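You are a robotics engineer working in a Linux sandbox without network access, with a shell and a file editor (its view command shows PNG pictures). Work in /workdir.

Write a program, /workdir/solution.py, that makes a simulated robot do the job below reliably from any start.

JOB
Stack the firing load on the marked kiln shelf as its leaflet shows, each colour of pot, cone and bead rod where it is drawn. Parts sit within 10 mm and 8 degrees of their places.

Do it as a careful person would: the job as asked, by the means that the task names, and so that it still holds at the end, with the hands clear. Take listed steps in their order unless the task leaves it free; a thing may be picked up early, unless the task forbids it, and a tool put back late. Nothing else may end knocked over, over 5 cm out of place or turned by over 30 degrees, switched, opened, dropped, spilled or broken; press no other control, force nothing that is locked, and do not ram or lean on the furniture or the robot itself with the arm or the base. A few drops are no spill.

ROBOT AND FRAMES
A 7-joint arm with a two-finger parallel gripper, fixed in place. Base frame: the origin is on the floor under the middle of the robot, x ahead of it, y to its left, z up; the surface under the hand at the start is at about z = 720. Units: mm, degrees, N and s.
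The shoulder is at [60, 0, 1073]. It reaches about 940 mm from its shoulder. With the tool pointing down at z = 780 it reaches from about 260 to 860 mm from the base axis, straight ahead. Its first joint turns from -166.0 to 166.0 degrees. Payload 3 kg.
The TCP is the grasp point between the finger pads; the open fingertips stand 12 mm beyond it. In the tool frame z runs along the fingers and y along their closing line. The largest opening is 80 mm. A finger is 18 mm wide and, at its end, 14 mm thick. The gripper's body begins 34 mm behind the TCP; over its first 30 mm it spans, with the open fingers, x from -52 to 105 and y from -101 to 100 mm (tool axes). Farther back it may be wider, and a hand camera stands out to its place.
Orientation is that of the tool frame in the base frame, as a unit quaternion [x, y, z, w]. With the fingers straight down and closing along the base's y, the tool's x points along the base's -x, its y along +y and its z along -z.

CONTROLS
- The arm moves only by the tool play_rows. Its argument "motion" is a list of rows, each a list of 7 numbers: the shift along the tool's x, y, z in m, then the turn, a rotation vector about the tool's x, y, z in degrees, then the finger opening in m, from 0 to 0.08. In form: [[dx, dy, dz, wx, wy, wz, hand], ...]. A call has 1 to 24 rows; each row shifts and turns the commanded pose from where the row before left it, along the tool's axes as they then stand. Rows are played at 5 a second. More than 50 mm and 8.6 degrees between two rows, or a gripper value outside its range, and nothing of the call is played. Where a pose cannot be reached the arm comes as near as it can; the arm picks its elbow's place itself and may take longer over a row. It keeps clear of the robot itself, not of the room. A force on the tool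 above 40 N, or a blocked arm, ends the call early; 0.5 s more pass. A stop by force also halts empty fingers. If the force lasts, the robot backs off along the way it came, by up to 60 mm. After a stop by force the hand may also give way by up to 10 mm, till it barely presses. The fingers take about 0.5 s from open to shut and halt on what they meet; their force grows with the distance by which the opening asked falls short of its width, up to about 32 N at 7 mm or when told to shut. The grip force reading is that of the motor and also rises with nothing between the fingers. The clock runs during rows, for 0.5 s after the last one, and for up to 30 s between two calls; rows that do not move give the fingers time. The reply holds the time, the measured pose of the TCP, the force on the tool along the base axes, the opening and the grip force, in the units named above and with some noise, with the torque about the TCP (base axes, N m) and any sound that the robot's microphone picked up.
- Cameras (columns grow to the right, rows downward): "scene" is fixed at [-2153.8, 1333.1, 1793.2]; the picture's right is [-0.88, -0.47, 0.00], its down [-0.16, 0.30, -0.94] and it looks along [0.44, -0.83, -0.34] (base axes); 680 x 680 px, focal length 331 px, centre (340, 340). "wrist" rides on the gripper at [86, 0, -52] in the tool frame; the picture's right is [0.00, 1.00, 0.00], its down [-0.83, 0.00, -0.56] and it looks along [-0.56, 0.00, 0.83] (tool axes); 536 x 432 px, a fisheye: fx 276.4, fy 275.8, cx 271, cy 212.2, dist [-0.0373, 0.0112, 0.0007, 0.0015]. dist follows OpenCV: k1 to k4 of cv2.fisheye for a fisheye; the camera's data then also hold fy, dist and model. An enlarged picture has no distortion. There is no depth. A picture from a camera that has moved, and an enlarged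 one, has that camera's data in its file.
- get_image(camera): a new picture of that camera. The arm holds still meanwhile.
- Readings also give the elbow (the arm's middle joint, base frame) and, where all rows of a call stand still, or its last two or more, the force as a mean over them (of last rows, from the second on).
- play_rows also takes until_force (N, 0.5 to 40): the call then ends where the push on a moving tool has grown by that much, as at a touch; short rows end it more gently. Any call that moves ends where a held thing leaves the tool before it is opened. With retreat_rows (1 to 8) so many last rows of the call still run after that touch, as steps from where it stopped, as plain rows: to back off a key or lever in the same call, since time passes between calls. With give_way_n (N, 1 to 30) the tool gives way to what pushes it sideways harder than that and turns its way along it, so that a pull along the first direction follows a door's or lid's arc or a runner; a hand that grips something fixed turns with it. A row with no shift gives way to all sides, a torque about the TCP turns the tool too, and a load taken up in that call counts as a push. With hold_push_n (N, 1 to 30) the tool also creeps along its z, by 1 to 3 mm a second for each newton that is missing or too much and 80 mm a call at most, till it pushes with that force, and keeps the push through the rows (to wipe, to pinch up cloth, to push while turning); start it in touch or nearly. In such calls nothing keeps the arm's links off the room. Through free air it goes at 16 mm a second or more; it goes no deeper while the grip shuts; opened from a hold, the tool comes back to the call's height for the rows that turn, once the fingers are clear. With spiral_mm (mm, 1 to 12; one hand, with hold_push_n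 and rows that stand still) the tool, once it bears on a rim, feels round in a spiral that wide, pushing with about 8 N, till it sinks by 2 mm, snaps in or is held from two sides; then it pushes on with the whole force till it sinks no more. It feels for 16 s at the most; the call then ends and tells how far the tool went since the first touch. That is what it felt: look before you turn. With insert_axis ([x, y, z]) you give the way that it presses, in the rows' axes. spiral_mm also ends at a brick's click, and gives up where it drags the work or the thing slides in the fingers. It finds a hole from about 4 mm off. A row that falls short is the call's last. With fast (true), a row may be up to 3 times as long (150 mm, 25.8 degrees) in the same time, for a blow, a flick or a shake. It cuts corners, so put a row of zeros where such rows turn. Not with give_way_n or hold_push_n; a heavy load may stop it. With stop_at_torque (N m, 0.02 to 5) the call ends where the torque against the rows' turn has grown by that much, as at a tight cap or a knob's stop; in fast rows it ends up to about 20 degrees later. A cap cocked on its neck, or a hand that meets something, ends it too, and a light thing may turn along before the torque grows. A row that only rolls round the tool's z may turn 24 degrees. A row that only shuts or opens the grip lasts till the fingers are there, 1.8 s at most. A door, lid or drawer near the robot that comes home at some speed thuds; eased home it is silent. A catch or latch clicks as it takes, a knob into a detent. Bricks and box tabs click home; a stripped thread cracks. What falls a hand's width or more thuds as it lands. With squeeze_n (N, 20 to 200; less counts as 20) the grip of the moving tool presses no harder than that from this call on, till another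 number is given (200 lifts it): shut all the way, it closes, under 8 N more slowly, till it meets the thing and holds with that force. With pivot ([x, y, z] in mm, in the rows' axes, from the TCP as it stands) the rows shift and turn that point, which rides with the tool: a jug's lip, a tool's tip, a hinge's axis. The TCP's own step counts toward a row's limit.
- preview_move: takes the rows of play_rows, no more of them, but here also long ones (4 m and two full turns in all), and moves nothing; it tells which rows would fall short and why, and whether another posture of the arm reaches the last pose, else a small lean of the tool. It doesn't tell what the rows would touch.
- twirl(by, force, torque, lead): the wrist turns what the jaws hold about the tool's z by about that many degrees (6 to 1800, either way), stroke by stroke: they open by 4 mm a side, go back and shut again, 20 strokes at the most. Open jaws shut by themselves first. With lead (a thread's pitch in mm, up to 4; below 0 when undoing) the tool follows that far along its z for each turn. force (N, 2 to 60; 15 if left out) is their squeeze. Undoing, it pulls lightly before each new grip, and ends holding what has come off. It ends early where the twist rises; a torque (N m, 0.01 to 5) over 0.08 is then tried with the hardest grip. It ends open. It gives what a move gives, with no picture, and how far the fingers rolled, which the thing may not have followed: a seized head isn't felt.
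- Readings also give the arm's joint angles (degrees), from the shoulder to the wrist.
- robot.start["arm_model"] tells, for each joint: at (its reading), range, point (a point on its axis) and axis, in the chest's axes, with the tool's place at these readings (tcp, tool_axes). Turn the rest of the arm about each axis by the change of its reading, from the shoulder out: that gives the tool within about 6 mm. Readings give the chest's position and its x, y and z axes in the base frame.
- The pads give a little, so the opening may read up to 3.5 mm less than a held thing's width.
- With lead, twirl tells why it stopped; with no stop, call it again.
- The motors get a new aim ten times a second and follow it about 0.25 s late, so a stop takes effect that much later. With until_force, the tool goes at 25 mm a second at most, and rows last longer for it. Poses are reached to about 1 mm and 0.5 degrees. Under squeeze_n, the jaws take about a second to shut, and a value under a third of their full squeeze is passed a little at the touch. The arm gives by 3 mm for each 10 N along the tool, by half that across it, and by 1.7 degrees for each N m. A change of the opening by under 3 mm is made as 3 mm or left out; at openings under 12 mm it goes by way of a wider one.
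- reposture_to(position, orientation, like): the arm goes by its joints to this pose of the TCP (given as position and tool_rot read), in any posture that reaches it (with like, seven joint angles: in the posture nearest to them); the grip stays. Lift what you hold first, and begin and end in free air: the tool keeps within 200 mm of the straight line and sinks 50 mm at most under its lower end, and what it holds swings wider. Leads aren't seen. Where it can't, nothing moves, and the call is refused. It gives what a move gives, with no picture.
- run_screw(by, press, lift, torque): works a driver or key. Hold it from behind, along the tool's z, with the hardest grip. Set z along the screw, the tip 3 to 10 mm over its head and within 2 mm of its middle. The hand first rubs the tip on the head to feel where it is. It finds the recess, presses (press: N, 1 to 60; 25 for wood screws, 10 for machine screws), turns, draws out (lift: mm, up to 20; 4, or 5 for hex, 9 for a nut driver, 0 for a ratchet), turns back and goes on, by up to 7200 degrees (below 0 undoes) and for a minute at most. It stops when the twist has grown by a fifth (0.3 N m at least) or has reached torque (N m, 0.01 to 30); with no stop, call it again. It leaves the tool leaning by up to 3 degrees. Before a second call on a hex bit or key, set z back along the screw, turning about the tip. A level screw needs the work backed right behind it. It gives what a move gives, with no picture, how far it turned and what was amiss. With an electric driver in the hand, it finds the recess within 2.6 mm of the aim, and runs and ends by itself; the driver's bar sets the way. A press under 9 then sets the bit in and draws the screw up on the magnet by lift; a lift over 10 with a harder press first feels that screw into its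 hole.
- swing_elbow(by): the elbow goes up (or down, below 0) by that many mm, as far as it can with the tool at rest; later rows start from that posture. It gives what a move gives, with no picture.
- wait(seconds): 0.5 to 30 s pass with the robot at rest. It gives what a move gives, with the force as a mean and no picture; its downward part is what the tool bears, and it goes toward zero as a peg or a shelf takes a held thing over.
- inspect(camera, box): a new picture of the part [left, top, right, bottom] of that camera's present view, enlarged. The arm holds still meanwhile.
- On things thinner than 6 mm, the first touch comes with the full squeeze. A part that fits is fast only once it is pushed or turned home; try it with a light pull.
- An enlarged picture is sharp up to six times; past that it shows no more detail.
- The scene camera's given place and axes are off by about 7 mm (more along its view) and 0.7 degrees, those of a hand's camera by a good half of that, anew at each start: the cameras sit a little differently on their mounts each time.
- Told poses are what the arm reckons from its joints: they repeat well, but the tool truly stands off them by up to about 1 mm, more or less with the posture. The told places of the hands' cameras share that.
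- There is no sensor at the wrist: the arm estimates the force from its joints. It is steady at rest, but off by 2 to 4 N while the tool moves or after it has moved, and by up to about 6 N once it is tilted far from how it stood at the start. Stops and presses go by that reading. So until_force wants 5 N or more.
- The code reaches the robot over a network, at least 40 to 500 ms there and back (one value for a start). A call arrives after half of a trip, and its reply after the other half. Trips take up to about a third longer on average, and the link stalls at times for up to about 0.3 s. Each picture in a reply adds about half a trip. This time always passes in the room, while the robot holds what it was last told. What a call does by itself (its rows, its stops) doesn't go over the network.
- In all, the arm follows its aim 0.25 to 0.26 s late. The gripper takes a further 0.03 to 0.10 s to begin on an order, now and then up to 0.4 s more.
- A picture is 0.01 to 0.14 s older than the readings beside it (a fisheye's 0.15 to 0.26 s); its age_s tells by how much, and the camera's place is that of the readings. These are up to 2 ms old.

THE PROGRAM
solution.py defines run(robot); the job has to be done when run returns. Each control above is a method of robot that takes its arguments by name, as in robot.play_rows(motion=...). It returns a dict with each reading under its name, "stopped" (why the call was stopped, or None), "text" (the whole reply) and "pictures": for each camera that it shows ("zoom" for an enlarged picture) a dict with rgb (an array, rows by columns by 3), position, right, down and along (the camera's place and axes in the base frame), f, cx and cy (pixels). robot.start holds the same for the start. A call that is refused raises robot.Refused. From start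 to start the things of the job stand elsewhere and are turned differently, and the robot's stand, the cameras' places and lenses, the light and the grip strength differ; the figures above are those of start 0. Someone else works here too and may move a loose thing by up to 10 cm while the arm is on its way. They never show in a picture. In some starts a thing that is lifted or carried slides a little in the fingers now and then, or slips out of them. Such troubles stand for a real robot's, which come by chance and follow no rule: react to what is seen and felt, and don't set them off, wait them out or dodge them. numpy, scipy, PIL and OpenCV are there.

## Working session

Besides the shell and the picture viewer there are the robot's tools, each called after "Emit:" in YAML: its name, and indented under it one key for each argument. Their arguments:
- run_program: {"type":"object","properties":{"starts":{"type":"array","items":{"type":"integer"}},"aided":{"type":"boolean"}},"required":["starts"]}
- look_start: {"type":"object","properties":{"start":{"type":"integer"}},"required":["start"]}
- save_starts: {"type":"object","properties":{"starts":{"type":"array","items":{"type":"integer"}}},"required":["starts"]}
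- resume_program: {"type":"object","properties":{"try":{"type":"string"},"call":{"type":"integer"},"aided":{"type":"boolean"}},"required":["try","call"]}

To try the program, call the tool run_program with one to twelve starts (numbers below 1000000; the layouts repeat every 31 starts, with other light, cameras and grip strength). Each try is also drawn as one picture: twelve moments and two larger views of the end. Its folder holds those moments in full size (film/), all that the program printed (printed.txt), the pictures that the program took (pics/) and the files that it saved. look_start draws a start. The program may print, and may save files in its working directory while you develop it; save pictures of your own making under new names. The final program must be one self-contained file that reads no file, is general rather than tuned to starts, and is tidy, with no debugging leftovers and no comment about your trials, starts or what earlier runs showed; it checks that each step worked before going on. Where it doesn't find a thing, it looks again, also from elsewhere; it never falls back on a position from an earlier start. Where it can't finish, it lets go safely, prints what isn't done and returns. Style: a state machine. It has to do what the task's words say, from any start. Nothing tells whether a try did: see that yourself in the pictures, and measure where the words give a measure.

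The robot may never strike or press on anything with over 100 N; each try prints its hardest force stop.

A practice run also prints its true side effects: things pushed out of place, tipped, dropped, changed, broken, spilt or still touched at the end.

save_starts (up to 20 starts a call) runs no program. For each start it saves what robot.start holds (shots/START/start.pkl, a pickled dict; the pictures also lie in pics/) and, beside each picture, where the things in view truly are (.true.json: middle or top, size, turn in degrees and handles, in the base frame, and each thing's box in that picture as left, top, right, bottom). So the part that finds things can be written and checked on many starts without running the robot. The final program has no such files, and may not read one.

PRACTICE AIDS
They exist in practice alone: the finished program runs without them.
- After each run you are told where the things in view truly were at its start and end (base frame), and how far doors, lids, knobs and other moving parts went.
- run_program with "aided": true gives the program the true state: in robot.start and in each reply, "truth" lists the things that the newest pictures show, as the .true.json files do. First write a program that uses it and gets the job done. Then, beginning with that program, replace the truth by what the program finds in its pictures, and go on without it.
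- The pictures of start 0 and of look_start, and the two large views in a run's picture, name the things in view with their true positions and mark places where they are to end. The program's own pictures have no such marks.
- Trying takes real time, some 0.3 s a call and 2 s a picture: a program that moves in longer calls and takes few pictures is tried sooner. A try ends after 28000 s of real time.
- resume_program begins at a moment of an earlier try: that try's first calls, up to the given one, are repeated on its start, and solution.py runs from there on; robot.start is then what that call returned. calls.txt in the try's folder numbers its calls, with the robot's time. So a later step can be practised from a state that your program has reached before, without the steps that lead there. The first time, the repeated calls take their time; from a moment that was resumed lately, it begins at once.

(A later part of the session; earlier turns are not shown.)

```bash
cd /workdir; ls src dev runs; cat src/00_head.py src/10_shapes.py src/20_view.py src/30_shelf.py
```

```text
dev:
base.py
build.sh
collect.py
io_.py
lib.py
m1.png
m2.png
mont.py
plate_test.py
show.py
t_cal.py
t_rect.py
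tile.py
v.png
v2.png

runs:
002_start1
003_start0
004_start0
005_start0
006_start1
007_start1
008_start1
009_start0
009_start5
010_start128
010_start161
010_start195
010_start229
010_start263
010_start32
010_start64
010_start96

src:
00_head.py
10_shapes.py
20_view.py
30_shelf.py
"""Stack a firing load on the marked kiln shelf, as the leaflet behind it shows.

The hand camera finds the marked shelf, is calibrated on its marks, reads the leaflet and surveys
the bench. A state machine then takes the parts one by one in the leaflet's order: it measures the
part, plans a grasp that is clear of everything else, measures the part again in the fingers, sets
it down and checks where it came to rest. Lengths are in mm, angles in degrees, poses are 4 x 4.
"""
import itertools

import cv2
import numpy as np
from scipy.spatial import ConvexHull
from scipy.spatial.transform import Rotation

X, Y, Z = np.eye(3)


class Trouble(Exception):
    """A step did not work out; the state machine looks again and tries anew."""


# ---------------------------------------------------------------------------------- geometry

def unit(a):
    a = np.asarray(a, float)
    return a / (np.linalg.norm(a, axis=-1, keepdims=True) + 1e-12)


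def turn(axis, degrees):
    return Rotation.from_rotvec(unit(axis) * degrees, degrees=True).as_matrix()


def turn_vector(R):
    return Rotation.from_matrix(R[:3, :3]).as_rotvec(degrees=True)


def pose(position=(0, 0, 0), R=None):
    T = np.eye(4)
    T[:3, 3] = position
    if R is not None:
        T[:3, :3] = R
    return T


def flat(x, y, z, yaw=0.0):
    return pose((x, y, z), turn(Z, yaw))


def invert(T):
    return pose(-T[:3, :3].T @ T[:3, 3], T[:3, :3].T)


def apply(T, points):
    return np.asarray(points, float) @ T[:3, :3].T + T[:3, 3]


def shifted(T, step):
    return pose(T[:3, 3] + step, T[:3, :3])


def nudged(T, step):
    """T shifted by step[:3] and turned about its own origin by step[3:], along the outer axes."""
    return pose(T[:3, 3] + step[:3], Rotation.from_rotvec(step[3:], degrees=True).as_matrix() @ T[:3, :3])


def difference(A, B):
    """The step that takes A to B."""
    return np.r_[B[:3, 3] - A[:3, 3], turn_vector(B[:3, :3] @ A[:3, :3].T)]


def between(A, B, share):
    return nudged(A, difference(A, B) * share)


def distance(A, B):
    return float(np.linalg.norm(A[:3, 3] - B[:3, 3]))


def angle(a, b):
    return float(np.degrees(np.arccos(np.clip(unit(a) @ unit(b), -1, 1))))


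def bearing(v):
    return float(np.degrees(np.arctan2(v[1], v[0])))


def tool_axes(heading, pitch=0.0):
    """Fingers down, then tipped by pitch toward the heading; the camera looks along the heading."""
    return turn(Z, heading) @ turn(Y, 180 - pitch)


RINGS = {"left": (-54.0, 30.0), "right": (54.0, 30.0), "front": (0.0, -40.0)}
SQUARES = ((0.0, 68.5), (68.5, -68.5), (-68.5, -68.5))
RING_RADIUS, SQUARE_HALF = 22.5, 14.5
# ---------------------------------------------------------------------------------- pictures

class View:
    """A picture of the hand camera with the place it was taken from."""

    def __init__(self, picture, tool, opening, correction):
        self.rgb = picture["rgb"]
        axes = np.array([picture["right"], picture["down"], picture["along"]]).T
        self.told = pose(picture["position"], Rotation.from_matrix(axes).as_matrix())
        self.focal = np.array([picture["f"], picture.get("fy", picture["f"])])
        self.centre = np.array([picture["cx"], picture["cy"]]) - 0.5
        self.dist = picture.get("dist")
        self.tool, self.opening, self.correction = tool, opening, correction
        self._tones = {}

    @property
    def camera(self):
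        return self.told @ self.correction

    @property
    def eye(self):
        return self.camera[:3, 3]

    def _stretch(self, t):
        k, t2 = self.dist, t * t
        return 1 + t2 * (k[0] + t2 * (k[1] + t2 * (k[2] + t2 * k[3])))

    def project(self, points, camera=None):
        p = apply(invert(self.camera if camera is None else camera), points)
        if self.dist is None:
            return p[..., :2] / np.maximum(p[..., 2:], 1e-3) * self.focal + self.centre
        r = np.linalg.norm(p[..., :2], axis=-1, keepdims=True) + 1e-9
        t = np.arctan2(r, p[..., 2:])
        return p[..., :2] / r * t * self._stretch(t) * self.focal + self.centre

    def covers(self, uv, margin=2):
        height, width = self.rgb.shape[:2]
        inside = np.all((uv > margin) & (uv < np.array([width, height]) - 1 - margin), axis=-1)
        if self.dist is not None:
            inside &= np.linalg.norm((uv - self.centre) / self.focal, axis=-1) < 1.0
        return inside

    def pixel_size(self, point):
        return float(np.linalg.norm(point - self.eye) / self.focal[0])

    def tones(self, blur):
        """Log brightness and two log colour ratios, smoothed by about so many pixels."""
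        level = int(np.clip(round(2 * np.log2(max(blur, 0.1))), -1, 6))
        if level not in self._tones:
            smooth = cv2.GaussianBlur(self.rgb.astype(np.float32), (0, 0), 2 ** (level / 2))
            self._tones[level] = tones_of(smooth)
        return self._tones[level]


def tones_of(rgb):
    r, g, b = np.moveaxis(np.log(np.asarray(rgb, np.float32) + 8), -1, 0)
    return np.stack([(r + g + b) / 3, r - g, g - b], -1)


def sample(image, uv):
    """The image at the points uv, an array of any shape that ends in 2."""
    grid = uv.reshape(uv.shape[0], -1, 2).astype(np.float32)
    values = cv2.remap(image, grid, None, cv2.INTER_LINEAR, borderMode=cv2.BORDER_REPLICATE)
    return values.reshape(uv.shape[:-1] + image.shape[2:])


def find_edges(view, points, tangents, reach, lines=False):
    """Search across model edges, up to reach pixels, for a step in colour or for a dark line.

    Returns the points' pixels, the search directions, how far along these the edges lie and how
    distinct they are, from 0 to 1."""
    uv = view.project(points)
    along = unit(view.project(points + 0.3 * tangents) - uv)
    across = along[:, ::-1] * [-1, 1]
    step = max(reach / 7, 0.7)
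    count = int(np.ceil(reach / step)) + 2
    offsets = np.arange(-count - 2, count + 3) * step
    sideways = np.array([-2, -1, 0, 1, 2]) * max(step, 1.3)
    grid = (uv[:, None, None] + offsets[None, :, None, None] * across[:, None, None]
            + sideways[None, None, :, None] * along[:, None, None])
    profile = sample(view.tones(0.8 * step), grid).mean(2)
    if lines:
        light = profile[..., 0]
        contrast = np.maximum((light[:, :-4] + light[:, 4:]) / 2 - light[:, 2:-2], 0)
    else:
        contrast = np.linalg.norm((profile[:, 3:-1] - profile[:, 1:-3]) * [1.0, 3.0, 1.6], axis=-1)
    offsets = offsets[2:-2]
    strength = contrast / (contrast + 0.07)
    peak = (contrast[:, 1:-1] >= contrast[:, :-2]) & (contrast[:, 1:-1] >= contrast[:, 2:])
    merit = peak * strength[:, 1:-1] ** 2 * np.exp(-0.5 * (offsets[1:-1] / reach) ** 2)
    best, rows = merit.argmax(1) + 1, np.arange(len(uv))
    a, b, c = (contrast[rows, best + k] for k in (-1, 0, 1))
    found = offsets[best] + step * np.clip(0.5 * (a - c) / np.minimum(a - 2 * b + c, -1e-6), -0.5, 0.5)
    return uv, across, found, strength[rows, best] ** 2 * (merit.max(1) > 0) * view.covers(uv)


def robust_step(jacobian, misfit, weight, scale, stiffness, pull):
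    """A least-squares step that discounts outliers; stiffness and pull state what is known before."""
    step = np.zeros(jacobian.shape[1])
    for widen in (3.0, 2.0, 1.4, 1.0, 1.0):
        w = weight / (1 + ((misfit - jacobian @ step) / (scale * widen)) ** 2) ** 2 / scale ** 2
        step = np.linalg.solve((jacobian.T * w) @ jacobian + stiffness,
                               (jacobian.T * w) @ misfit + stiffness @ pull)
    return step


def derivatives(function, size, across):
    """How far pixels move along their search directions for each of a function's parameters."""
    at_rest = function(np.zeros(size))
    return np.stack([((function(0.02 * e) - at_rest) * across).sum(1) / 0.02 for e in np.eye(size)], 1)


# ---------------------------------------------------------------------------------- marked shelf

def ring(radius, count, centre=(0, 0, 0), phase=0.0):
    t = np.radians(phase) + np.arange(count) * 2 * np.pi / count
    return np.stack([radius * np.cos(t), radius * np.sin(t), 0 * t], 1) + centre


def mark_points():
    """Points on the printed rings and squares, with the lines' directions."""
    points, tangents = [], []
    for centre in RINGS.values():
        spokes = ring(1, 36)
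        points.append(spokes * RING_RADIUS + (*centre, 0))
        tangents.append(np.cross(Z, spokes))
    for centre, side in itertools.product(SQUARES, ring(1, 4)):
        along = np.cross(Z, side)
        points.append(side * SQUARE_HALF + np.linspace(-10, 10, 7)[:, None] * along + (*centre, 0))
        tangents.append(np.tile(along, (7, 1)))
    return np.vstack(points), np.vstack(tangents)


def spot_marks(view, height):
    """The pose at which the marks match the picture best, and how well, from 0 to 1."""
    cell, half = 2.5, 42
    origin = np.array([-150.0, -850.0])
    xs, ys = np.meshgrid(np.arange(480) * cell + origin[0], np.arange(720) * cell + origin[1])
    uv = view.project(np.stack([xs, ys, np.full_like(xs, height)], -1))
    light = sample(view.tones(0.7)[..., 0], uv)
    lines = cv2.morphologyEx(light, cv2.MORPH_BLACKHAT, np.ones((5, 5))) * view.covers(uv)
    lines = cv2.GaussianBlur(np.minimum(lines, 0.25).astype(np.float32), (0, 0), 1.0)
    lines += np.random.default_rng(0).normal(0, 0.01, lines.shape).astype(np.float32)
    best = (0.0, None)
    for yaw in range(0, 360, 3):
        stencil = np.zeros((2 * half + 1,) * 2, np.float32)
        at = np.rint(mark_points()[0] @ turn(Z, yaw).T / cell).astype(int) + half
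        stencil[at[:, 1], at[:, 0]] = 1
        match = cv2.matchTemplate(lines, cv2.GaussianBlur(stencil, (0, 0), 1.2), cv2.TM_CCOEFF_NORMED)
        _, score, _, corner = cv2.minMaxLoc(match)
        if score > best[0]:
            best = (score, flat(*(origin + (np.array(corner) + half) * cell), height, yaw))
    return best


def calibrate(views, shelf, correction):
    """Fit the shelf's pose and the camera's error of mounting to several views of the marks.

    Each view may also be a little off by itself, as the arm's own reckoning is. Returns the shelf's
    pose and the share of the marks that lie where they should; correction is changed in place."""
    points, tangents = mark_points()
    spread = np.r_[[6.0] * 3, [0.7] * 3, 50, 50, 50, 20, ([0.4] * 3 + [0.04] * 3) * len(views)]
    stiffness, state = np.diag(spread ** -2.0), np.zeros(len(spread))

    def placed(x):
        return nudged(shelf, np.r_[x[6:9], 0, 0, x[9]])

    def camera(view, x):
        return view.told @ nudged(np.eye(4), x[:6] + x[10:])

    for reach in (12, 12, 10, 8, 6, 4, 3, 2, 1.5, 1.2):
        jacobians, misfits, weights = [], [], []
        for i, view in enumerate(views):
            own = np.r_[0:10, 10 + 6 * i:16 + 6 * i]
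            x, mm = state[own], view.pixel_size(shelf[:3, 3])
            correction[:] = nudged(np.eye(4), x[:6] + x[10:])
            _, across, found, weight = find_edges(view, apply(placed(x), points),
                                                  tangents @ placed(x)[:3, :3].T, reach / mm, lines=True)
            jacobian = np.zeros((len(points), len(state)))
            jacobian[:, own] = derivatives(
                lambda dx: view.project(apply(placed(x + dx), points), camera(view, x + dx)), 16, across)
            jacobians.append(jacobian * mm)
            misfits.append(found * mm)
            weights.append(weight)
        misfit, weight = np.concatenate(misfits), np.concatenate(weights)
        state += robust_step(np.vstack(jacobians), misfit, weight / 4, reach / 4, stiffness, -state)
    correction[:] = nudged(np.eye(4), state[:6])
    return placed(state), float(np.mean((np.abs(misfit) < 0.5) & (weight > 0.3)))
```

```bash
cd /workdir; cat dev/lib.py dev/t_cal.py dev/base.py dev/collect.py dev/plate_test.py dev/build.sh dev/show.py
```

```text
import glob,pickle,sys,time,os
for _f in sorted(glob.glob('/workdir/src/*.py')): exec(compile(open(_f).read(),_f,'exec'))
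from show import sheet
np.set_printoptions(precision=2,suppress=True,linewidth=170)
DATA=sorted(glob.glob('/workdir/runs/0[01][09]_*/data.pkl'))
def data(i): return pickle.load(open(DATA[i],'rb'))
from lib import *
import lib
for i in range(len(DATA)):
    d=data(i); C=np.eye(4)
    V=lambda tag:[View(l['pic'],pose(l['p'],l['R']),80,C) for l in d['log'] if l['tag']==tag]
    t=time.time(); sp=[spot_marks(v,739) for v in V('over')]; t1=time.time()-t
    S=max(sp,key=lambda s:s[0])[1]
    vs=V('cal'); S2,q=calibrate(vs,S,C)
    print(i,len(vs),np.round([s[0] for s in sp],2),S[:3,3]-d['m'],'->',S2[:3,3]-d['m'],round(bearing(S2[:3,0])-d['yaw'],2),round(q,2),difference(np.eye(4),C),round(t1,1),round(time.time()-t,1))
    pickle.dump((S2,C),open(f'cal{i}.pkl','wb'))
import numpy as np, cv2, pickle, time
from scipy.spatial.transform import Rotation as Rot

def down(yaw, pitch=0.0):
    """tool down; camera looks toward heading yaw; pitch>0 tips fingers toward the heading"""
    return (Rot.from_euler('z', yaw, degrees=True) * Rot.from_euler('y', -pitch, degrees=True) * Rot.from_quat([0,1,0,0])).as_matrix()

class Arm:
    def __init__(s, robot):
        s.r = robot; s.last = robot.start; s.open = 80.0
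    @property
    def p(s): return np.array(s.last['position'], float)
    @property
    def R(s): return Rot.from_quat(s.last['tool_rot']).as_matrix()
    def rows(s, p, R, step=45., turn=8.):
        p0, R0 = s.p, s.R
        rv = Rot.from_matrix(R0.T @ R).as_rotvec(degrees=True)
        n = max(1, int(np.ceil(max(np.linalg.norm(p - p0) / step, np.linalg.norm(rv) / turn))))
        out = []
        for i in range(n):
            Ri = R0 @ Rot.from_rotvec(rv * i / n, degrees=True).as_matrix()
            d = Ri.T @ (p - p0) / n / 1000
            out.append([*map(float, d), *map(float, rv / n), s.open / 1000])
        return out
    def go(s, p, R, step=45., turn=8., **kw):
        rows = s.rows(np.array(p, float), R, step, turn)
        for i in range(0, len(rows), 24):
            s.last = s.r.play_rows(motion=rows[i:i+24], **kw)
            if s.last['stopped']: break
        return s.last

def project(pic, P):
    P = np.atleast_2d(np.asarray(P, float)) - pic['position']
    x, y, z = P @ pic['right'], P @ pic['down'], P @ pic['along']
    if 'dist' in pic:
        r = np.hypot(x, y) + 1e-9; t = np.arctan2(r, z); k = pic['dist']
        td = t * (1 + k[0]*t**2 + k[1]*t**4 + k[2]*t**6 + k[3]*t**8)
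        return np.stack([pic['cx'] + pic['f']*td*x/r, pic['cy'] + pic['fy']*td*y/r], -1)
    return np.stack([pic['cx'] + pic['f']*x/z, pic['cy'] + pic['f']*y/z], -1)

def rays(pic, uv):
    uv = np.atleast_2d(np.asarray(uv, float))
    x = (uv[:,0]-pic['cx'])/pic['f']; y = (uv[:,1]-pic['cy'])/pic.get('fy', pic['f'])
    if 'dist' in pic:
        td = np.hypot(x, y) + 1e-9; t = td.copy(); k = pic['dist']
        for _ in range(8): t = td / (1 + k[0]*t**2 + k[1]*t**4 + k[2]*t**6 + k[3]*t**8)
        d = np.stack([np.sin(t)*x/td, np.sin(t)*y/td, np.cos(t)], -1)
    else:
        d = np.stack([x, y, np.ones_like(x)], -1); d /= np.linalg.norm(d, axis=1, keepdims=True)
    return d @ np.array([pic['right'], pic['down'], pic['along']])

def on_z(pic, uv, z):
    d = rays(pic, uv); return pic['position'] + d * ((z - pic['position'][2]) / d[:,2])[:,None]

def rot(axis, deg):
    axis = np.asarray(axis, float)
    return Rot.from_rotvec(axis / np.linalg.norm(axis) * deg, degrees=True).as_matrix()

class Kin:
    HOME = np.array([0, -10, 0, 135, 0, 55, -45.])
    def __init__(s, start):
        m = start['arm_model']; base = np.array(start['chest position']); ax = np.array(start['chest axes']).T
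        s.at = np.array(m['at']); s.lo, s.hi = np.array(m['range']).T
        s.pt = np.array(m['point']) @ ax.T + base; s.ax = np.array(m['axis']) @ ax.T
        s.ax /= np.linalg.norm(s.ax, axis=1, keepdims=True)
        s.tcp = ax @ np.array(m['tcp']) + base; s.R = Rot.from_matrix(ax @ np.array(m['tool_axes']).T).as_matrix()
    def fk(s, q):
        turns = Rot.from_rotvec(s.ax * np.radians(q - s.at)[:, None]).as_matrix()
        R, t = np.eye(3), np.zeros(3); pts, axs = np.zeros((7, 3)), np.zeros((7, 3))
        for i in range(7):
            pts[i] = R @ s.pt[i] + t; axs[i] = R @ s.ax[i]
            R = R @ turns[i]; t = pts[i] - R @ s.pt[i]
        return R @ s.tcp + t, R @ s.R, pts, axs
    def ik(s, p, R, seed, margin=6, pull=0.15):
        q = np.array(seed, float); lo, hi = s.lo + margin, s.hi - margin
        mid, half = (lo + hi) / 2, (hi - lo) / 2
        for it in range(80):
            p1, R1, pts, axs = s.fk(q)
            e = np.r_[(p - p1) / 300, Rot.from_matrix(R @ R1.T).as_rotvec()]
            n = np.linalg.norm(e)
            if it > 25 and n < 1e-3: return q
            J = np.vstack([np.cross(axs, p1 - pts).T / 300, axs.T])
            Ji = J.T @ np.linalg.inv(J @ J.T + (1e-4 + 0.02 * min(n, 1)) * np.eye(6))
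            x = (q - mid) / half
            g = -x**7 * 1.5; g[2] -= np.radians(q[2]) * 0.5
            dq = Ji @ e + (np.eye(7) - Ji @ J) @ g * (pull * 2 if it < 25 else 0)
            dq *= min(1, 0.5 / (np.abs(dq).max() + 1e-9))
            q = np.clip(q + np.degrees(dq), lo, hi)
        return None

def quat(R): return [float(x) for x in Rot.from_matrix(R).as_quat()]
def zoom_at(robot, cam, pic, P, half):
    u,v = project(pic, P)[0]
    return robot.inspect(camera=cam, box=[int(u-half),int(v-half),int(u+half),int(v+half)])
def brief(tag, a, p=None, R=None):
    r=a.last
    e='' if p is None else ' err %s %.2f'%(np.round(a.p-p,1), np.degrees(Rot.from_matrix(a.R.T@R).magnitude()))
    print(tag, 't',r['clock'],'p',r['position'],e,'F',r.get('mean force',r['ft_force']),'T',r['torque'],'o',r['opening'],r['grip_force'],'q',np.round(r['joint angles']),r['stopped'])
def jump(a,K,p,R,j7=None):
    p=np.array(p,float); az=np.degrees(np.arctan2(p[1],p[0]-60)); best=None
    for s7 in ((-150,-45,60) if j7 is None else (j7,)):
        q=K.ik(p,R,[az,10,0,120,0,50,s7])
        if q is not None and (best is None or abs(q[2])<abs(best[2])): best=q
    a.last=a.r.reposture_to(position=[float(x) for x in p],orientation=quat(R),like=[float(x) for x in best])
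    brief('jump',a,p,R)
def path(a, poses, **kw):
    p0,R0=a.p,a.R; rows=[]
    for p,R,w in poses:
        rows.append([*map(float,R0.T@(p-p0)/1000),*map(float,Rot.from_matrix(R0.T@R).as_rotvec(degrees=True)),w/1000]); p0,R0=p,R
    a.open=poses[-1][2]
    for i in range(0,len(rows),24): a.last=a.r.play_rows(motion=rows[i:i+24],**kw)
def grip(a,w,n=3,**kw):
    a.open=w; a.last=a.r.play_rows(motion=[[0,0,0,0,0,0,w/1000]]*n,**kw)
EYE=np.array([86.,0,-52])
def view_pose(target, heading, lean, dist, aim=28):
    R=down(heading, lean-aim); d=down(heading,lean)[:,2]
    return np.asarray(target,float)-dist*d-R@EYE, R
def solve(K,p,R,q0):
    az=np.degrees(np.arctan2(p[1],p[0]-60)); best=None
    for s7 in (-150,-45,60):
        q=K.ik(p,R,[az,10,0,120,0,50,s7])
        if q is not None and abs(q[2])<50 and (best is None or np.abs(q-q0).max()<np.abs(best-q0).max()): best=q
    return best
import numpy as np, cv2, pickle, time
from scipy.spatial.transform import Rotation as Rot

def down(yaw, pitch=0.0):
    """tool down; camera looks toward heading yaw; pitch>0 tips fingers toward the heading"""
    return (Rot.from_euler('z', yaw, degrees=True) * Rot.from_euler('y', -pitch, degrees=True) * Rot.from_quat([0,1,0,0])).as_matrix()

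class Arm:
    def __init__(s, robot):
        s.r = robot; s.last = robot.start; s.open = 80.0
    @property
    def p(s): return np.array(s.last['position'], float)
    @property
    def R(s): return Rot.from_quat(s.last['tool_rot']).as_matrix()
    def rows(s, p, R, step=45., turn=8.):
        p0, R0 = s.p, s.R
        rv = Rot.from_matrix(R0.T @ R).as_rotvec(degrees=True)
        n = max(1, int(np.ceil(max(np.linalg.norm(p - p0) / step, np.linalg.norm(rv) / turn))))
        out = []
        for i in range(n):
            Ri = R0 @ Rot.from_rotvec(rv * i / n, degrees=True).as_matrix()
            d = Ri.T @ (p - p0) / n / 1000
            out.append([*map(float, d), *map(float, rv / n), s.open / 1000])
        return out
    def go(s, p, R, step=45., turn=8., **kw):
        rows = s.rows(np.array(p, float), R, step, turn)
        for i in range(0, len(rows), 24):
            s.last = s.r.play_rows(motion=rows[i:i+24], **kw)
            if s.last['stopped']: break
        return s.last

def project(pic, P):
    P = np.atleast_2d(np.asarray(P, float)) - pic['position']
    x, y, z = P @ pic['right'], P @ pic['down'], P @ pic['along']
    if 'dist' in pic:
        r = np.hypot(x, y) + 1e-9; t = np.arctan2(r, z); k = pic['dist']
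        td = t * (1 + k[0]*t**2 + k[1]*t**4 + k[2]*t**6 + k[3]*t**8)
        return np.stack([pic['cx'] + pic['f']*td*x/r, pic['cy'] + pic['fy']*td*y/r], -1)
    return np.stack([pic['cx'] + pic['f']*x/z, pic['cy'] + pic['f']*y/z], -1)

def rays(pic, uv):
    uv = np.atleast_2d(np.asarray(uv, float))
    x = (uv[:,0]-pic['cx'])/pic['f']; y = (uv[:,1]-pic['cy'])/pic.get('fy', pic['f'])
    if 'dist' in pic:
        td = np.hypot(x, y) + 1e-9; t = td.copy(); k = pic['dist']
        for _ in range(8): t = td / (1 + k[0]*t**2 + k[1]*t**4 + k[2]*t**6 + k[3]*t**8)
        d = np.stack([np.sin(t)*x/td, np.sin(t)*y/td, np.cos(t)], -1)
    else:
        d = np.stack([x, y, np.ones_like(x)], -1); d /= np.linalg.norm(d, axis=1, keepdims=True)
    return d @ np.array([pic['right'], pic['down'], pic['along']])

def on_z(pic, uv, z):
    d = rays(pic, uv); return pic['position'] + d * ((z - pic['position'][2]) / d[:,2])[:,None]

def rot(axis, deg):
    axis = np.asarray(axis, float)
    return Rot.from_rotvec(axis / np.linalg.norm(axis) * deg, degrees=True).as_matrix()

class Kin:
    HOME = np.array([0, -10, 0, 135, 0, 55, -45.])
    def __init__(s, start):
        m = start['arm_model']; base = np.array(start['chest position']); ax = np.array(start['chest axes']).T
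        s.at = np.array(m['at']); s.lo, s.hi = np.array(m['range']).T
        s.pt = np.array(m['point']) @ ax.T + base; s.ax = np.array(m['axis']) @ ax.T
        s.ax /= np.linalg.norm(s.ax, axis=1, keepdims=True)
        s.tcp = ax @ np.array(m['tcp']) + base; s.R = Rot.from_matrix(ax @ np.array(m['tool_axes']).T).as_matrix()
    def fk(s, q):
        turns = Rot.from_rotvec(s.ax * np.radians(q - s.at)[:, None]).as_matrix()
        R, t = np.eye(3), np.zeros(3); pts, axs = np.zeros((7, 3)), np.zeros((7, 3))
        for i in range(7):
            pts[i] = R @ s.pt[i] + t; axs[i] = R @ s.ax[i]
            R = R @ turns[i]; t = pts[i] - R @ s.pt[i]
        return R @ s.tcp + t, R @ s.R, pts, axs
    def ik(s, p, R, seed, margin=6, pull=0.15):
        q = np.array(seed, float); lo, hi = s.lo + margin, s.hi - margin
        mid, half = (lo + hi) / 2, (hi - lo) / 2
        for it in range(80):
            p1, R1, pts, axs = s.fk(q)
            e = np.r_[(p - p1) / 300, Rot.from_matrix(R @ R1.T).as_rotvec()]
            n = np.linalg.norm(e)
            if it > 25 and n < 1e-3: return q
            J = np.vstack([np.cross(axs, p1 - pts).T / 300, axs.T])
            Ji = J.T @ np.linalg.inv(J @ J.T + (1e-4 + 0.02 * min(n, 1)) * np.eye(6))
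            x = (q - mid) / half
            g = -x**7 * 1.5; g[2] -= np.radians(q[2]) * 0.5
            dq = Ji @ e + (np.eye(7) - Ji @ J) @ g * (pull * 2 if it < 25 else 0)
            dq *= min(1, 0.5 / (np.abs(dq).max() + 1e-9))
            q = np.clip(q + np.degrees(dq), lo, hi)
        return None

def quat(R): return [float(x) for x in Rot.from_matrix(R).as_quat()]
def zoom_at(robot, cam, pic, P, half):
    u,v = project(pic, P)[0]
    return robot.inspect(camera=cam, box=[int(u-half),int(v-half),int(u+half),int(v+half)])
def brief(tag, a, p=None, R=None):
    r=a.last
    e='' if p is None else ' err %s %.2f'%(np.round(a.p-p,1), np.degrees(Rot.from_matrix(a.R.T@R).magnitude()))
    print(tag, 't',r['clock'],'p',r['position'],e,'F',r.get('mean force',r['ft_force']),'T',r['torque'],'o',r['opening'],r['grip_force'],'q',np.round(r['joint angles']),r['stopped'])
def jump(a,K,p,R,j7=None):
    p=np.array(p,float); az=np.degrees(np.arctan2(p[1],p[0]-60)); best=None
    for s7 in ((-150,-45,60) if j7 is None else (j7,)):
        q=K.ik(p,R,[az,10,0,120,0,50,s7])
        if q is not None and (best is None or abs(q[2])<abs(best[2])): best=q
    a.last=a.r.reposture_to(position=[float(x) for x in p],orientation=quat(R),like=[float(x) for x in best])
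    brief('jump',a,p,R)
def path(a, poses, **kw):
    p0,R0=a.p,a.R; rows=[]
    for p,R,w in poses:
        rows.append([*map(float,R0.T@(p-p0)/1000),*map(float,Rot.from_matrix(R0.T@R).as_rotvec(degrees=True)),w/1000]); p0,R0=p,R
    a.open=poses[-1][2]
    for i in range(0,len(rows),24): a.last=a.r.play_rows(motion=rows[i:i+24],**kw)
def grip(a,w,n=3,**kw):
    a.open=w; a.last=a.r.play_rows(motion=[[0,0,0,0,0,0,w/1000]]*n,**kw)
EYE=np.array([86.,0,-52])
def view_pose(target, heading, lean, dist, aim=28):
    R=down(heading, lean-aim); d=down(heading,lean)[:,2]
    return np.asarray(target,float)-dist*d-R@EYE, R
def solve(K,p,R,q0):
    az=np.degrees(np.arctan2(p[1],p[0]-60)); best=None
    for s7 in (-150,-45,60):
        q=K.ik(p,R,[az,10,0,120,0,50,s7])
        if q is not None and abs(q[2])<50 and (best is None or np.abs(q-q0).max()<np.abs(best-q0).max()): best=q
    return best

def run(robot):
    a = Arm(robot); K=Kin(robot.start); log=[]; seen=[]
    def note(r):
        for t in r.get('truth',[]):
            if not any(s['name']==t['name'] and np.linalg.norm(np.array(s['centre'])-t['centre'])<10 for s in seen): seen.append(t)
    def visit(p,R):
        q=solve(K,p,R,np.array(a.last['joint angles']))
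        if q is None: return False
        try: a.last=robot.reposture_to(position=[float(x) for x in p],orientation=quat(R),like=[float(x) for x in q])
        except robot.Refused as e: print('refused',e); return False
        a.last=robot.wait(seconds=0.5); return True
    def snap(tag,target=None,radius=0):
        if target is None: r=robot.get_image(camera='wrist'); pic=r['pictures']['wrist']
        else:
            w=dict(robot.start['pictures']['wrist']); R0=Rot.from_quat(robot.start['tool_rot']).as_matrix(); D=a.R@R0.T
            w['position']=a.p+a.R@EYE
            for k in ('right','down','along'): w[k]=D@w[k]
            r=zoom_at(robot,'wrist',w,target,min(200,max(46,276*radius/np.linalg.norm(target-w['position'])))); pic=r['pictures']['zoom']
        note(r); log.append(dict(tag=tag,pic=pic,p=a.p,R=a.R,opening=a.last['opening'],target=target))
    note(robot.start)
    az=np.degrees(np.arctan2(a.p[1],a.p[0]))
    a.go([a.p[0],a.p[1],1100],a.R)
    for h in (-15,30):
        visit(*view_pose([600*np.cos(np.radians(h)),600*np.sin(np.radians(h)),720],h,12,500,24)); snap('over')
    t=[t for t in seen if t['name']=='plain kiln shelf'][0]
    yaw=t['yaw']; u=rot([0,0,1],yaw)[:,0]; v=rot([0,0,1],yaw)[:,1]; m=np.array([*t['centre'][:2],739])+255*u-15*v; H=yaw+90
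    for dh,lean,dist,aim in ((0,0,300,30),(0,40,300,40),(75,25,280,30),(-75,25,280,20),(160,10,260,30),(20,15,190,35)):
        if visit(*view_pose(m,H+dh,lean,dist,aim)): snap('cal',m,135)
        else: print('no cal',dh)
    L=m+240*v+[0,0,115]
    for dh in (0,15):
        if visit(*view_pose(L,H+dh,55,400,26)): snap('leafwide'); snap('leaf',L,215)
    for i,uu in enumerate((-380,-230,-80,80,230,380)):
        T=m+uu*u-25*v-[0,0,9]; ok=False
        for lean in ((14,20,26) if i%2==0 else (-8,0,8,16,24)):
            hd=H if lean<15 else np.degrees(np.arctan2(T[1],T[0]))
            if visit(*view_pose(T,hd,lean,380,26)): snap('survey'); ok=True; break
        ok or print(uu,lean,ok)
    for t in list(seen):
        if any(k in t['name'] for k in ('board','marked','leaflet')): continue
        c=np.array(t['centre']); hz=np.degrees(np.arctan2(c[1],c[0]))
        for dh in (-45,45):
            for lean in (25,35,45,10,-10,-25):
                if visit(*view_pose(c,hz+dh,lean,250 if 'shelf' not in t['name'] else 330)): snap(t['name'],c,np.linalg.norm(t['size'])/2+22); break
            else: print('no view',t['name'],dh)
    pickle.dump(dict(log=log,truth=seen,start=robot.start,m=m,yaw=yaw),open('data.pkl','wb'))
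import numpy as np, cv2, pickle, time
from scipy.spatial.transform import Rotation as Rot

def down(yaw, pitch=0.0):
    """tool down; camera looks toward heading yaw; pitch>0 tips fingers toward the heading"""
    return (Rot.from_euler('z', yaw, degrees=True) * Rot.from_euler('y', -pitch, degrees=True) * Rot.from_quat([0,1,0,0])).as_matrix()

class Arm:
    def __init__(s, robot):
        s.r = robot; s.last = robot.start; s.open = 80.0
    @property
    def p(s): return np.array(s.last['position'], float)
    @property
    def R(s): return Rot.from_quat(s.last['tool_rot']).as_matrix()
    def rows(s, p, R, step=45., turn=8.):
        p0, R0 = s.p, s.R
        rv = Rot.from_matrix(R0.T @ R).as_rotvec(degrees=True)
        n = max(1, int(np.ceil(max(np.linalg.norm(p - p0) / step, np.linalg.norm(rv) / turn))))
        out = []
        for i in range(n):
            Ri = R0 @ Rot.from_rotvec(rv * i / n, degrees=True).as_matrix()
            d = Ri.T @ (p - p0) / n / 1000
            out.append([*map(float, d), *map(float, rv / n), s.open / 1000])
        return out
    def go(s, p, R, step=45., turn=8., **kw):
        rows = s.rows(np.array(p, float), R, step, turn)
        for i in range(0, len(rows), 24):
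            s.last = s.r.play_rows(motion=rows[i:i+24], **kw)
            if s.last['stopped']: break
        return s.last

def project(pic, P):
    P = np.atleast_2d(np.asarray(P, float)) - pic['position']
    x, y, z = P @ pic['right'], P @ pic['down'], P @ pic['along']
    if 'dist' in pic:
        r = np.hypot(x, y) + 1e-9; t = np.arctan2(r, z); k = pic['dist']
        td = t * (1 + k[0]*t**2 + k[1]*t**4 + k[2]*t**6 + k[3]*t**8)
        return np.stack([pic['cx'] + pic['f']*td*x/r, pic['cy'] + pic['fy']*td*y/r], -1)
    return np.stack([pic['cx'] + pic['f']*x/z, pic['cy'] + pic['f']*y/z], -1)

def rays(pic, uv):
    uv = np.atleast_2d(np.asarray(uv, float))
    x = (uv[:,0]-pic['cx'])/pic['f']; y = (uv[:,1]-pic['cy'])/pic.get('fy', pic['f'])
    if 'dist' in pic:
        td = np.hypot(x, y) + 1e-9; t = td.copy(); k = pic['dist']
        for _ in range(8): t = td / (1 + k[0]*t**2 + k[1]*t**4 + k[2]*t**6 + k[3]*t**8)
        d = np.stack([np.sin(t)*x/td, np.sin(t)*y/td, np.cos(t)], -1)
    else:
        d = np.stack([x, y, np.ones_like(x)], -1); d /= np.linalg.norm(d, axis=1, keepdims=True)
    return d @ np.array([pic['right'], pic['down'], pic['along']])

def on_z(pic, uv, z):
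    d = rays(pic, uv); return pic['position'] + d * ((z - pic['position'][2]) / d[:,2])[:,None]

def rot(axis, deg):
    axis = np.asarray(axis, float)
    return Rot.from_rotvec(axis / np.linalg.norm(axis) * deg, degrees=True).as_matrix()

class Kin:
    HOME = np.array([0, -10, 0, 135, 0, 55, -45.])
    def __init__(s, start):
        m = start['arm_model']; base = np.array(start['chest position']); ax = np.array(start['chest axes']).T
        s.at = np.array(m['at']); s.lo, s.hi = np.array(m['range']).T
        s.pt = np.array(m['point']) @ ax.T + base; s.ax = np.array(m['axis']) @ ax.T
        s.ax /= np.linalg.norm(s.ax, axis=1, keepdims=True)
        s.tcp = ax @ np.array(m['tcp']) + base; s.R = Rot.from_matrix(ax @ np.array(m['tool_axes']).T).as_matrix()
    def fk(s, q):
        turns = Rot.from_rotvec(s.ax * np.radians(q - s.at)[:, None]).as_matrix()
        R, t = np.eye(3), np.zeros(3); pts, axs = np.zeros((7, 3)), np.zeros((7, 3))
        for i in range(7):
            pts[i] = R @ s.pt[i] + t; axs[i] = R @ s.ax[i]
            R = R @ turns[i]; t = pts[i] - R @ s.pt[i]
        return R @ s.tcp + t, R @ s.R, pts, axs
    def ik(s, p, R, seed, margin=6, pull=0.15):
        q = np.array(seed, float); lo, hi = s.lo + margin, s.hi - margin
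        mid, half = (lo + hi) / 2, (hi - lo) / 2
        for it in range(80):
            p1, R1, pts, axs = s.fk(q)
            e = np.r_[(p - p1) / 300, Rot.from_matrix(R @ R1.T).as_rotvec()]
            n = np.linalg.norm(e)
            if it > 25 and n < 1e-3: return q
            J = np.vstack([np.cross(axs, p1 - pts).T / 300, axs.T])
            Ji = J.T @ np.linalg.inv(J @ J.T + (1e-4 + 0.02 * min(n, 1)) * np.eye(6))
            x = (q - mid) / half
            g = -x**7 * 1.5; g[2] -= np.radians(q[2]) * 0.5
            dq = Ji @ e + (np.eye(7) - Ji @ J) @ g * (pull * 2 if it < 25 else 0)
            dq *= min(1, 0.5 / (np.abs(dq).max() + 1e-9))
            q = np.clip(q + np.degrees(dq), lo, hi)
        return None

def quat(R): return [float(x) for x in Rot.from_matrix(R).as_quat()]
def zoom_at(robot, cam, pic, P, half):
    u,v = project(pic, P)[0]
    return robot.inspect(camera=cam, box=[int(u-half),int(v-half),int(u+half),int(v+half)])
def brief(tag, a, p=None, R=None):
    r=a.last
    e='' if p is None else ' err %s %.2f'%(np.round(a.p-p,1), np.degrees(Rot.from_matrix(a.R.T@R).magnitude()))
    print(tag, 't',r['clock'],'p',r['position'],e,'F',r.get('mean force',r['ft_force']),'T',r['torque'],'o',r['opening'],r['grip_force'],'q',np.round(r['joint angles']),r['stopped'])
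def jump(a,K,p,R,j7=None):
    p=np.array(p,float); az=np.degrees(np.arctan2(p[1],p[0]-60)); best=None
    for s7 in ((-150,-45,60) if j7 is None else (j7,)):
        q=K.ik(p,R,[az,10,0,120,0,50,s7])
        if q is not None and (best is None or abs(q[2])<abs(best[2])): best=q
    a.last=a.r.reposture_to(position=[float(x) for x in p],orientation=quat(R),like=[float(x) for x in best])
    brief('jump',a,p,R)
def path(a, poses, **kw):
    p0,R0=a.p,a.R; rows=[]
    for p,R,w in poses:
        rows.append([*map(float,R0.T@(p-p0)/1000),*map(float,Rot.from_matrix(R0.T@R).as_rotvec(degrees=True)),w/1000]); p0,R0=p,R
    a.open=poses[-1][2]
    for i in range(0,len(rows),24): a.last=a.r.play_rows(motion=rows[i:i+24],**kw)
def grip(a,w,n=3,**kw):
    a.open=w; a.last=a.r.play_rows(motion=[[0,0,0,0,0,0,w/1000]]*n,**kw)

def run(robot):
    a = Arm(robot); a.open=80
    K=Kin(robot.start if "arm_model" in robot.start else AM)
    sc=robot.get_image(camera='scene')['pictures']['scene']
    u=np.array([1,-1,0])/2**.5; up=np.array([0,0,1.]); v=np.cross(up,u)
    m=np.array([477,350,0.]); c=np.array([307.3,541,0.])
    def tr(tag,base):
        r=robot.get_image(camera='wrist')
        for t in r['truth']:
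            if 'plain' in t['name']:
                d=np.array(t['centre'])-base; print(tag,'u',round(d@u,1),'v',round(d@v,1),'z',d[2],t['yaw'],t['tilt'], 'inhand',np.round(a.R.T@(np.array(t['centre'])-a.p),1)); return np.array(t['centre'])
    def T(th):
        z=u*np.cos(np.radians(th))-up*np.sin(np.radians(th)); x=-v
        return np.stack([x,np.cross(z,x),z],1)
    def tool(phi,th,w,drop=0):
        f=np.radians(phi); R=T(th); n=-R[:,1]
        contact=c+46.5*u-10*v+770*up+(136.5-17)*(-np.cos(f)*u+np.sin(f)*up)
        return contact+w/2*n+5.5*R[:,2]-drop*up,R,w
    p,R,_=tool(0,30,80,4)
    jump(a,K,p-45*u+[0,0,150],R)
    a.go(p-45*u,R,step=20); brief('pre',a,p-45*u,R)
    a.go(p,R,step=10); brief('in',a,p,R); tr('in',c)
    path(a,[tool(f,30-f,80) for f in np.arange(0,10.1,1)]); brief('lifted',a); tr('lifted',c)
    path(a,[tool(f,20,80-(f-10)*6.8) for f in np.arange(10.5,20.1,.5)]); brief('closed',a); tr('closed',c)
    grip(a,0); brief('shut',a); tr('shut',c)
    a.go(a.p+[0,0,110],T(20),step=10); grip(a,0,5); brief('up',a)
    cc=tr('up',c); off=a.R.T@(cc-a.p)
    H=m+80.5*u-55.5*v+809*up; ax=(-u+2*v)/5**.5
    con=m+809*up-(off[2]+5.5)*u+off[0]*v
    phi0=17
    def tool(k,w,drop=0):
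        Q=rot(ax,phi0*(1-k)); R=Q@T((25)*k)
        return H+Q@(con-H)-max(w,9)/2*R[:,1]+5.5*R[:,2]-drop*up,R,w
    p,R,_=tool(0,0)
    a.go(p+[0,0,90],R,step=15,turn=2); brief('over',a)
    a.go(p+[0,0,6],R,step=10); a.go(p+[0,0,6],R); brief('near',a,p,R)
    a.go(p,R,step=1.5); brief('on',a,p,R); tr('on',m)
    path(a,[tool(k,12+60*k) for k in np.linspace(0,1,18)]); brief('down',a); tr('down',m)
    zoom_at(robot,'scene',sc,m+[0,0,800],30)
    path(a,[tool(1,72,4)]); a.go(a.p-45*u,a.R,step=10); brief('out',a); tr('out',m)
    zoom_at(robot,'scene',sc,m+[0,0,800],30)
    if a.last['stopped']: return
    a.go(a.p+[0,0,150],a.R)
    a.go(m+[0,0,1000]-100*v,down(45))
    r=robot.get_image(camera='wrist'); print([(t['centre'],t['yaw'],t['tilt']) for t in r['truth'] if 'shelf' in t['name'] or 'post' in t['name']])

AM={'arm_model': {'at': [69.22, 4.22, 0.69, 130.06, -0.09, 45.72, 69.95], 'range': [[-164.0, 164.0], [-99.0, 99.0], [-164.0, 164.0], [6.0, 174.0], [-164.0, 164.0], [-33.0, 179.0], [-209.0, 119.0]], 'point': [[60.0, 0.0, 0.0], [60.0, 0.0, 0.0], [68.2, 21.7, 315.1], [96.5, 99.0, 309.1], [210.6, 411.4, 100.1], [210.6, 411.4, 100.1], [240.7, 494.0, -6.9]], 'axis': [[0.0, 0.0, 1.0], [-0.935, 0.3547, 0.0], [0.0261, 0.0688, 0.9973], [-0.9391, 0.3435, 0.0009], [0.2454, 0.6726, -0.6982], [-0.9395, 0.3425, -0.0002], [0.0002, 0.0, -1.0]], 'slides': [False, False, False, False, False, False, False], 'tcp': [240.8, 494.0, -106.9], 'tool_axes': [[-1.0, -0.0004, -0.0002], [-0.0004, 1.0, 0.0], [0.0002, 0.0, -1.0]]}, 'chest position': [-0.0, -0.1, 1072.9], 'chest axes': [[1.0, 0.0002, 0.0], [-0.0002, 1.0, 0.0], [0.0, 0.0, 1.0]]}
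#!/bin/bash
cd /workdir; cat src/*.py > ${1:-solution.py}; python3 -m py_compile ${1:-solution.py} && wc -l ${1:-solution.py}
import sys,pickle,cv2,numpy as np
def sheet(ims,out,cols=4,size=400,labels=None):
    o=[]
    for i,im in enumerate(ims):
        s=size/max(im.shape[:2]); im=cv2.resize(np.ascontiguousarray(im),None,fx=s,fy=s,interpolation=cv2.INTER_AREA if s<1 else cv2.INTER_CUBIC)
        if im.ndim==2: im=np.dstack([im]*3)
        b=np.zeros((size,size,3),np.uint8); b[:im.shape[0],:im.shape[1]]=im[:size,:size,::-1]
        if labels: cv2.putText(b,str(labels[i]),(3,14),0,0.5,(0,255,255),1)
        o.append(b)
    while len(o)%cols: o.append(o[0]*0)
    cv2.imwrite(out,np.vstack([np.hstack(o[i:i+cols]) for i in range(0,len(o),cols)]))
if __name__=='__main__':
    d=pickle.load(open(sys.argv[1]+'/data.pkl','rb')); L=d['log'][int(sys.argv[2]):int(sys.argv[3])]
    sheet([l['pic']['rgb'][::-1,::-1] for l in L],'dev/v.png',5,320,[l['tag'] for l in L])
```

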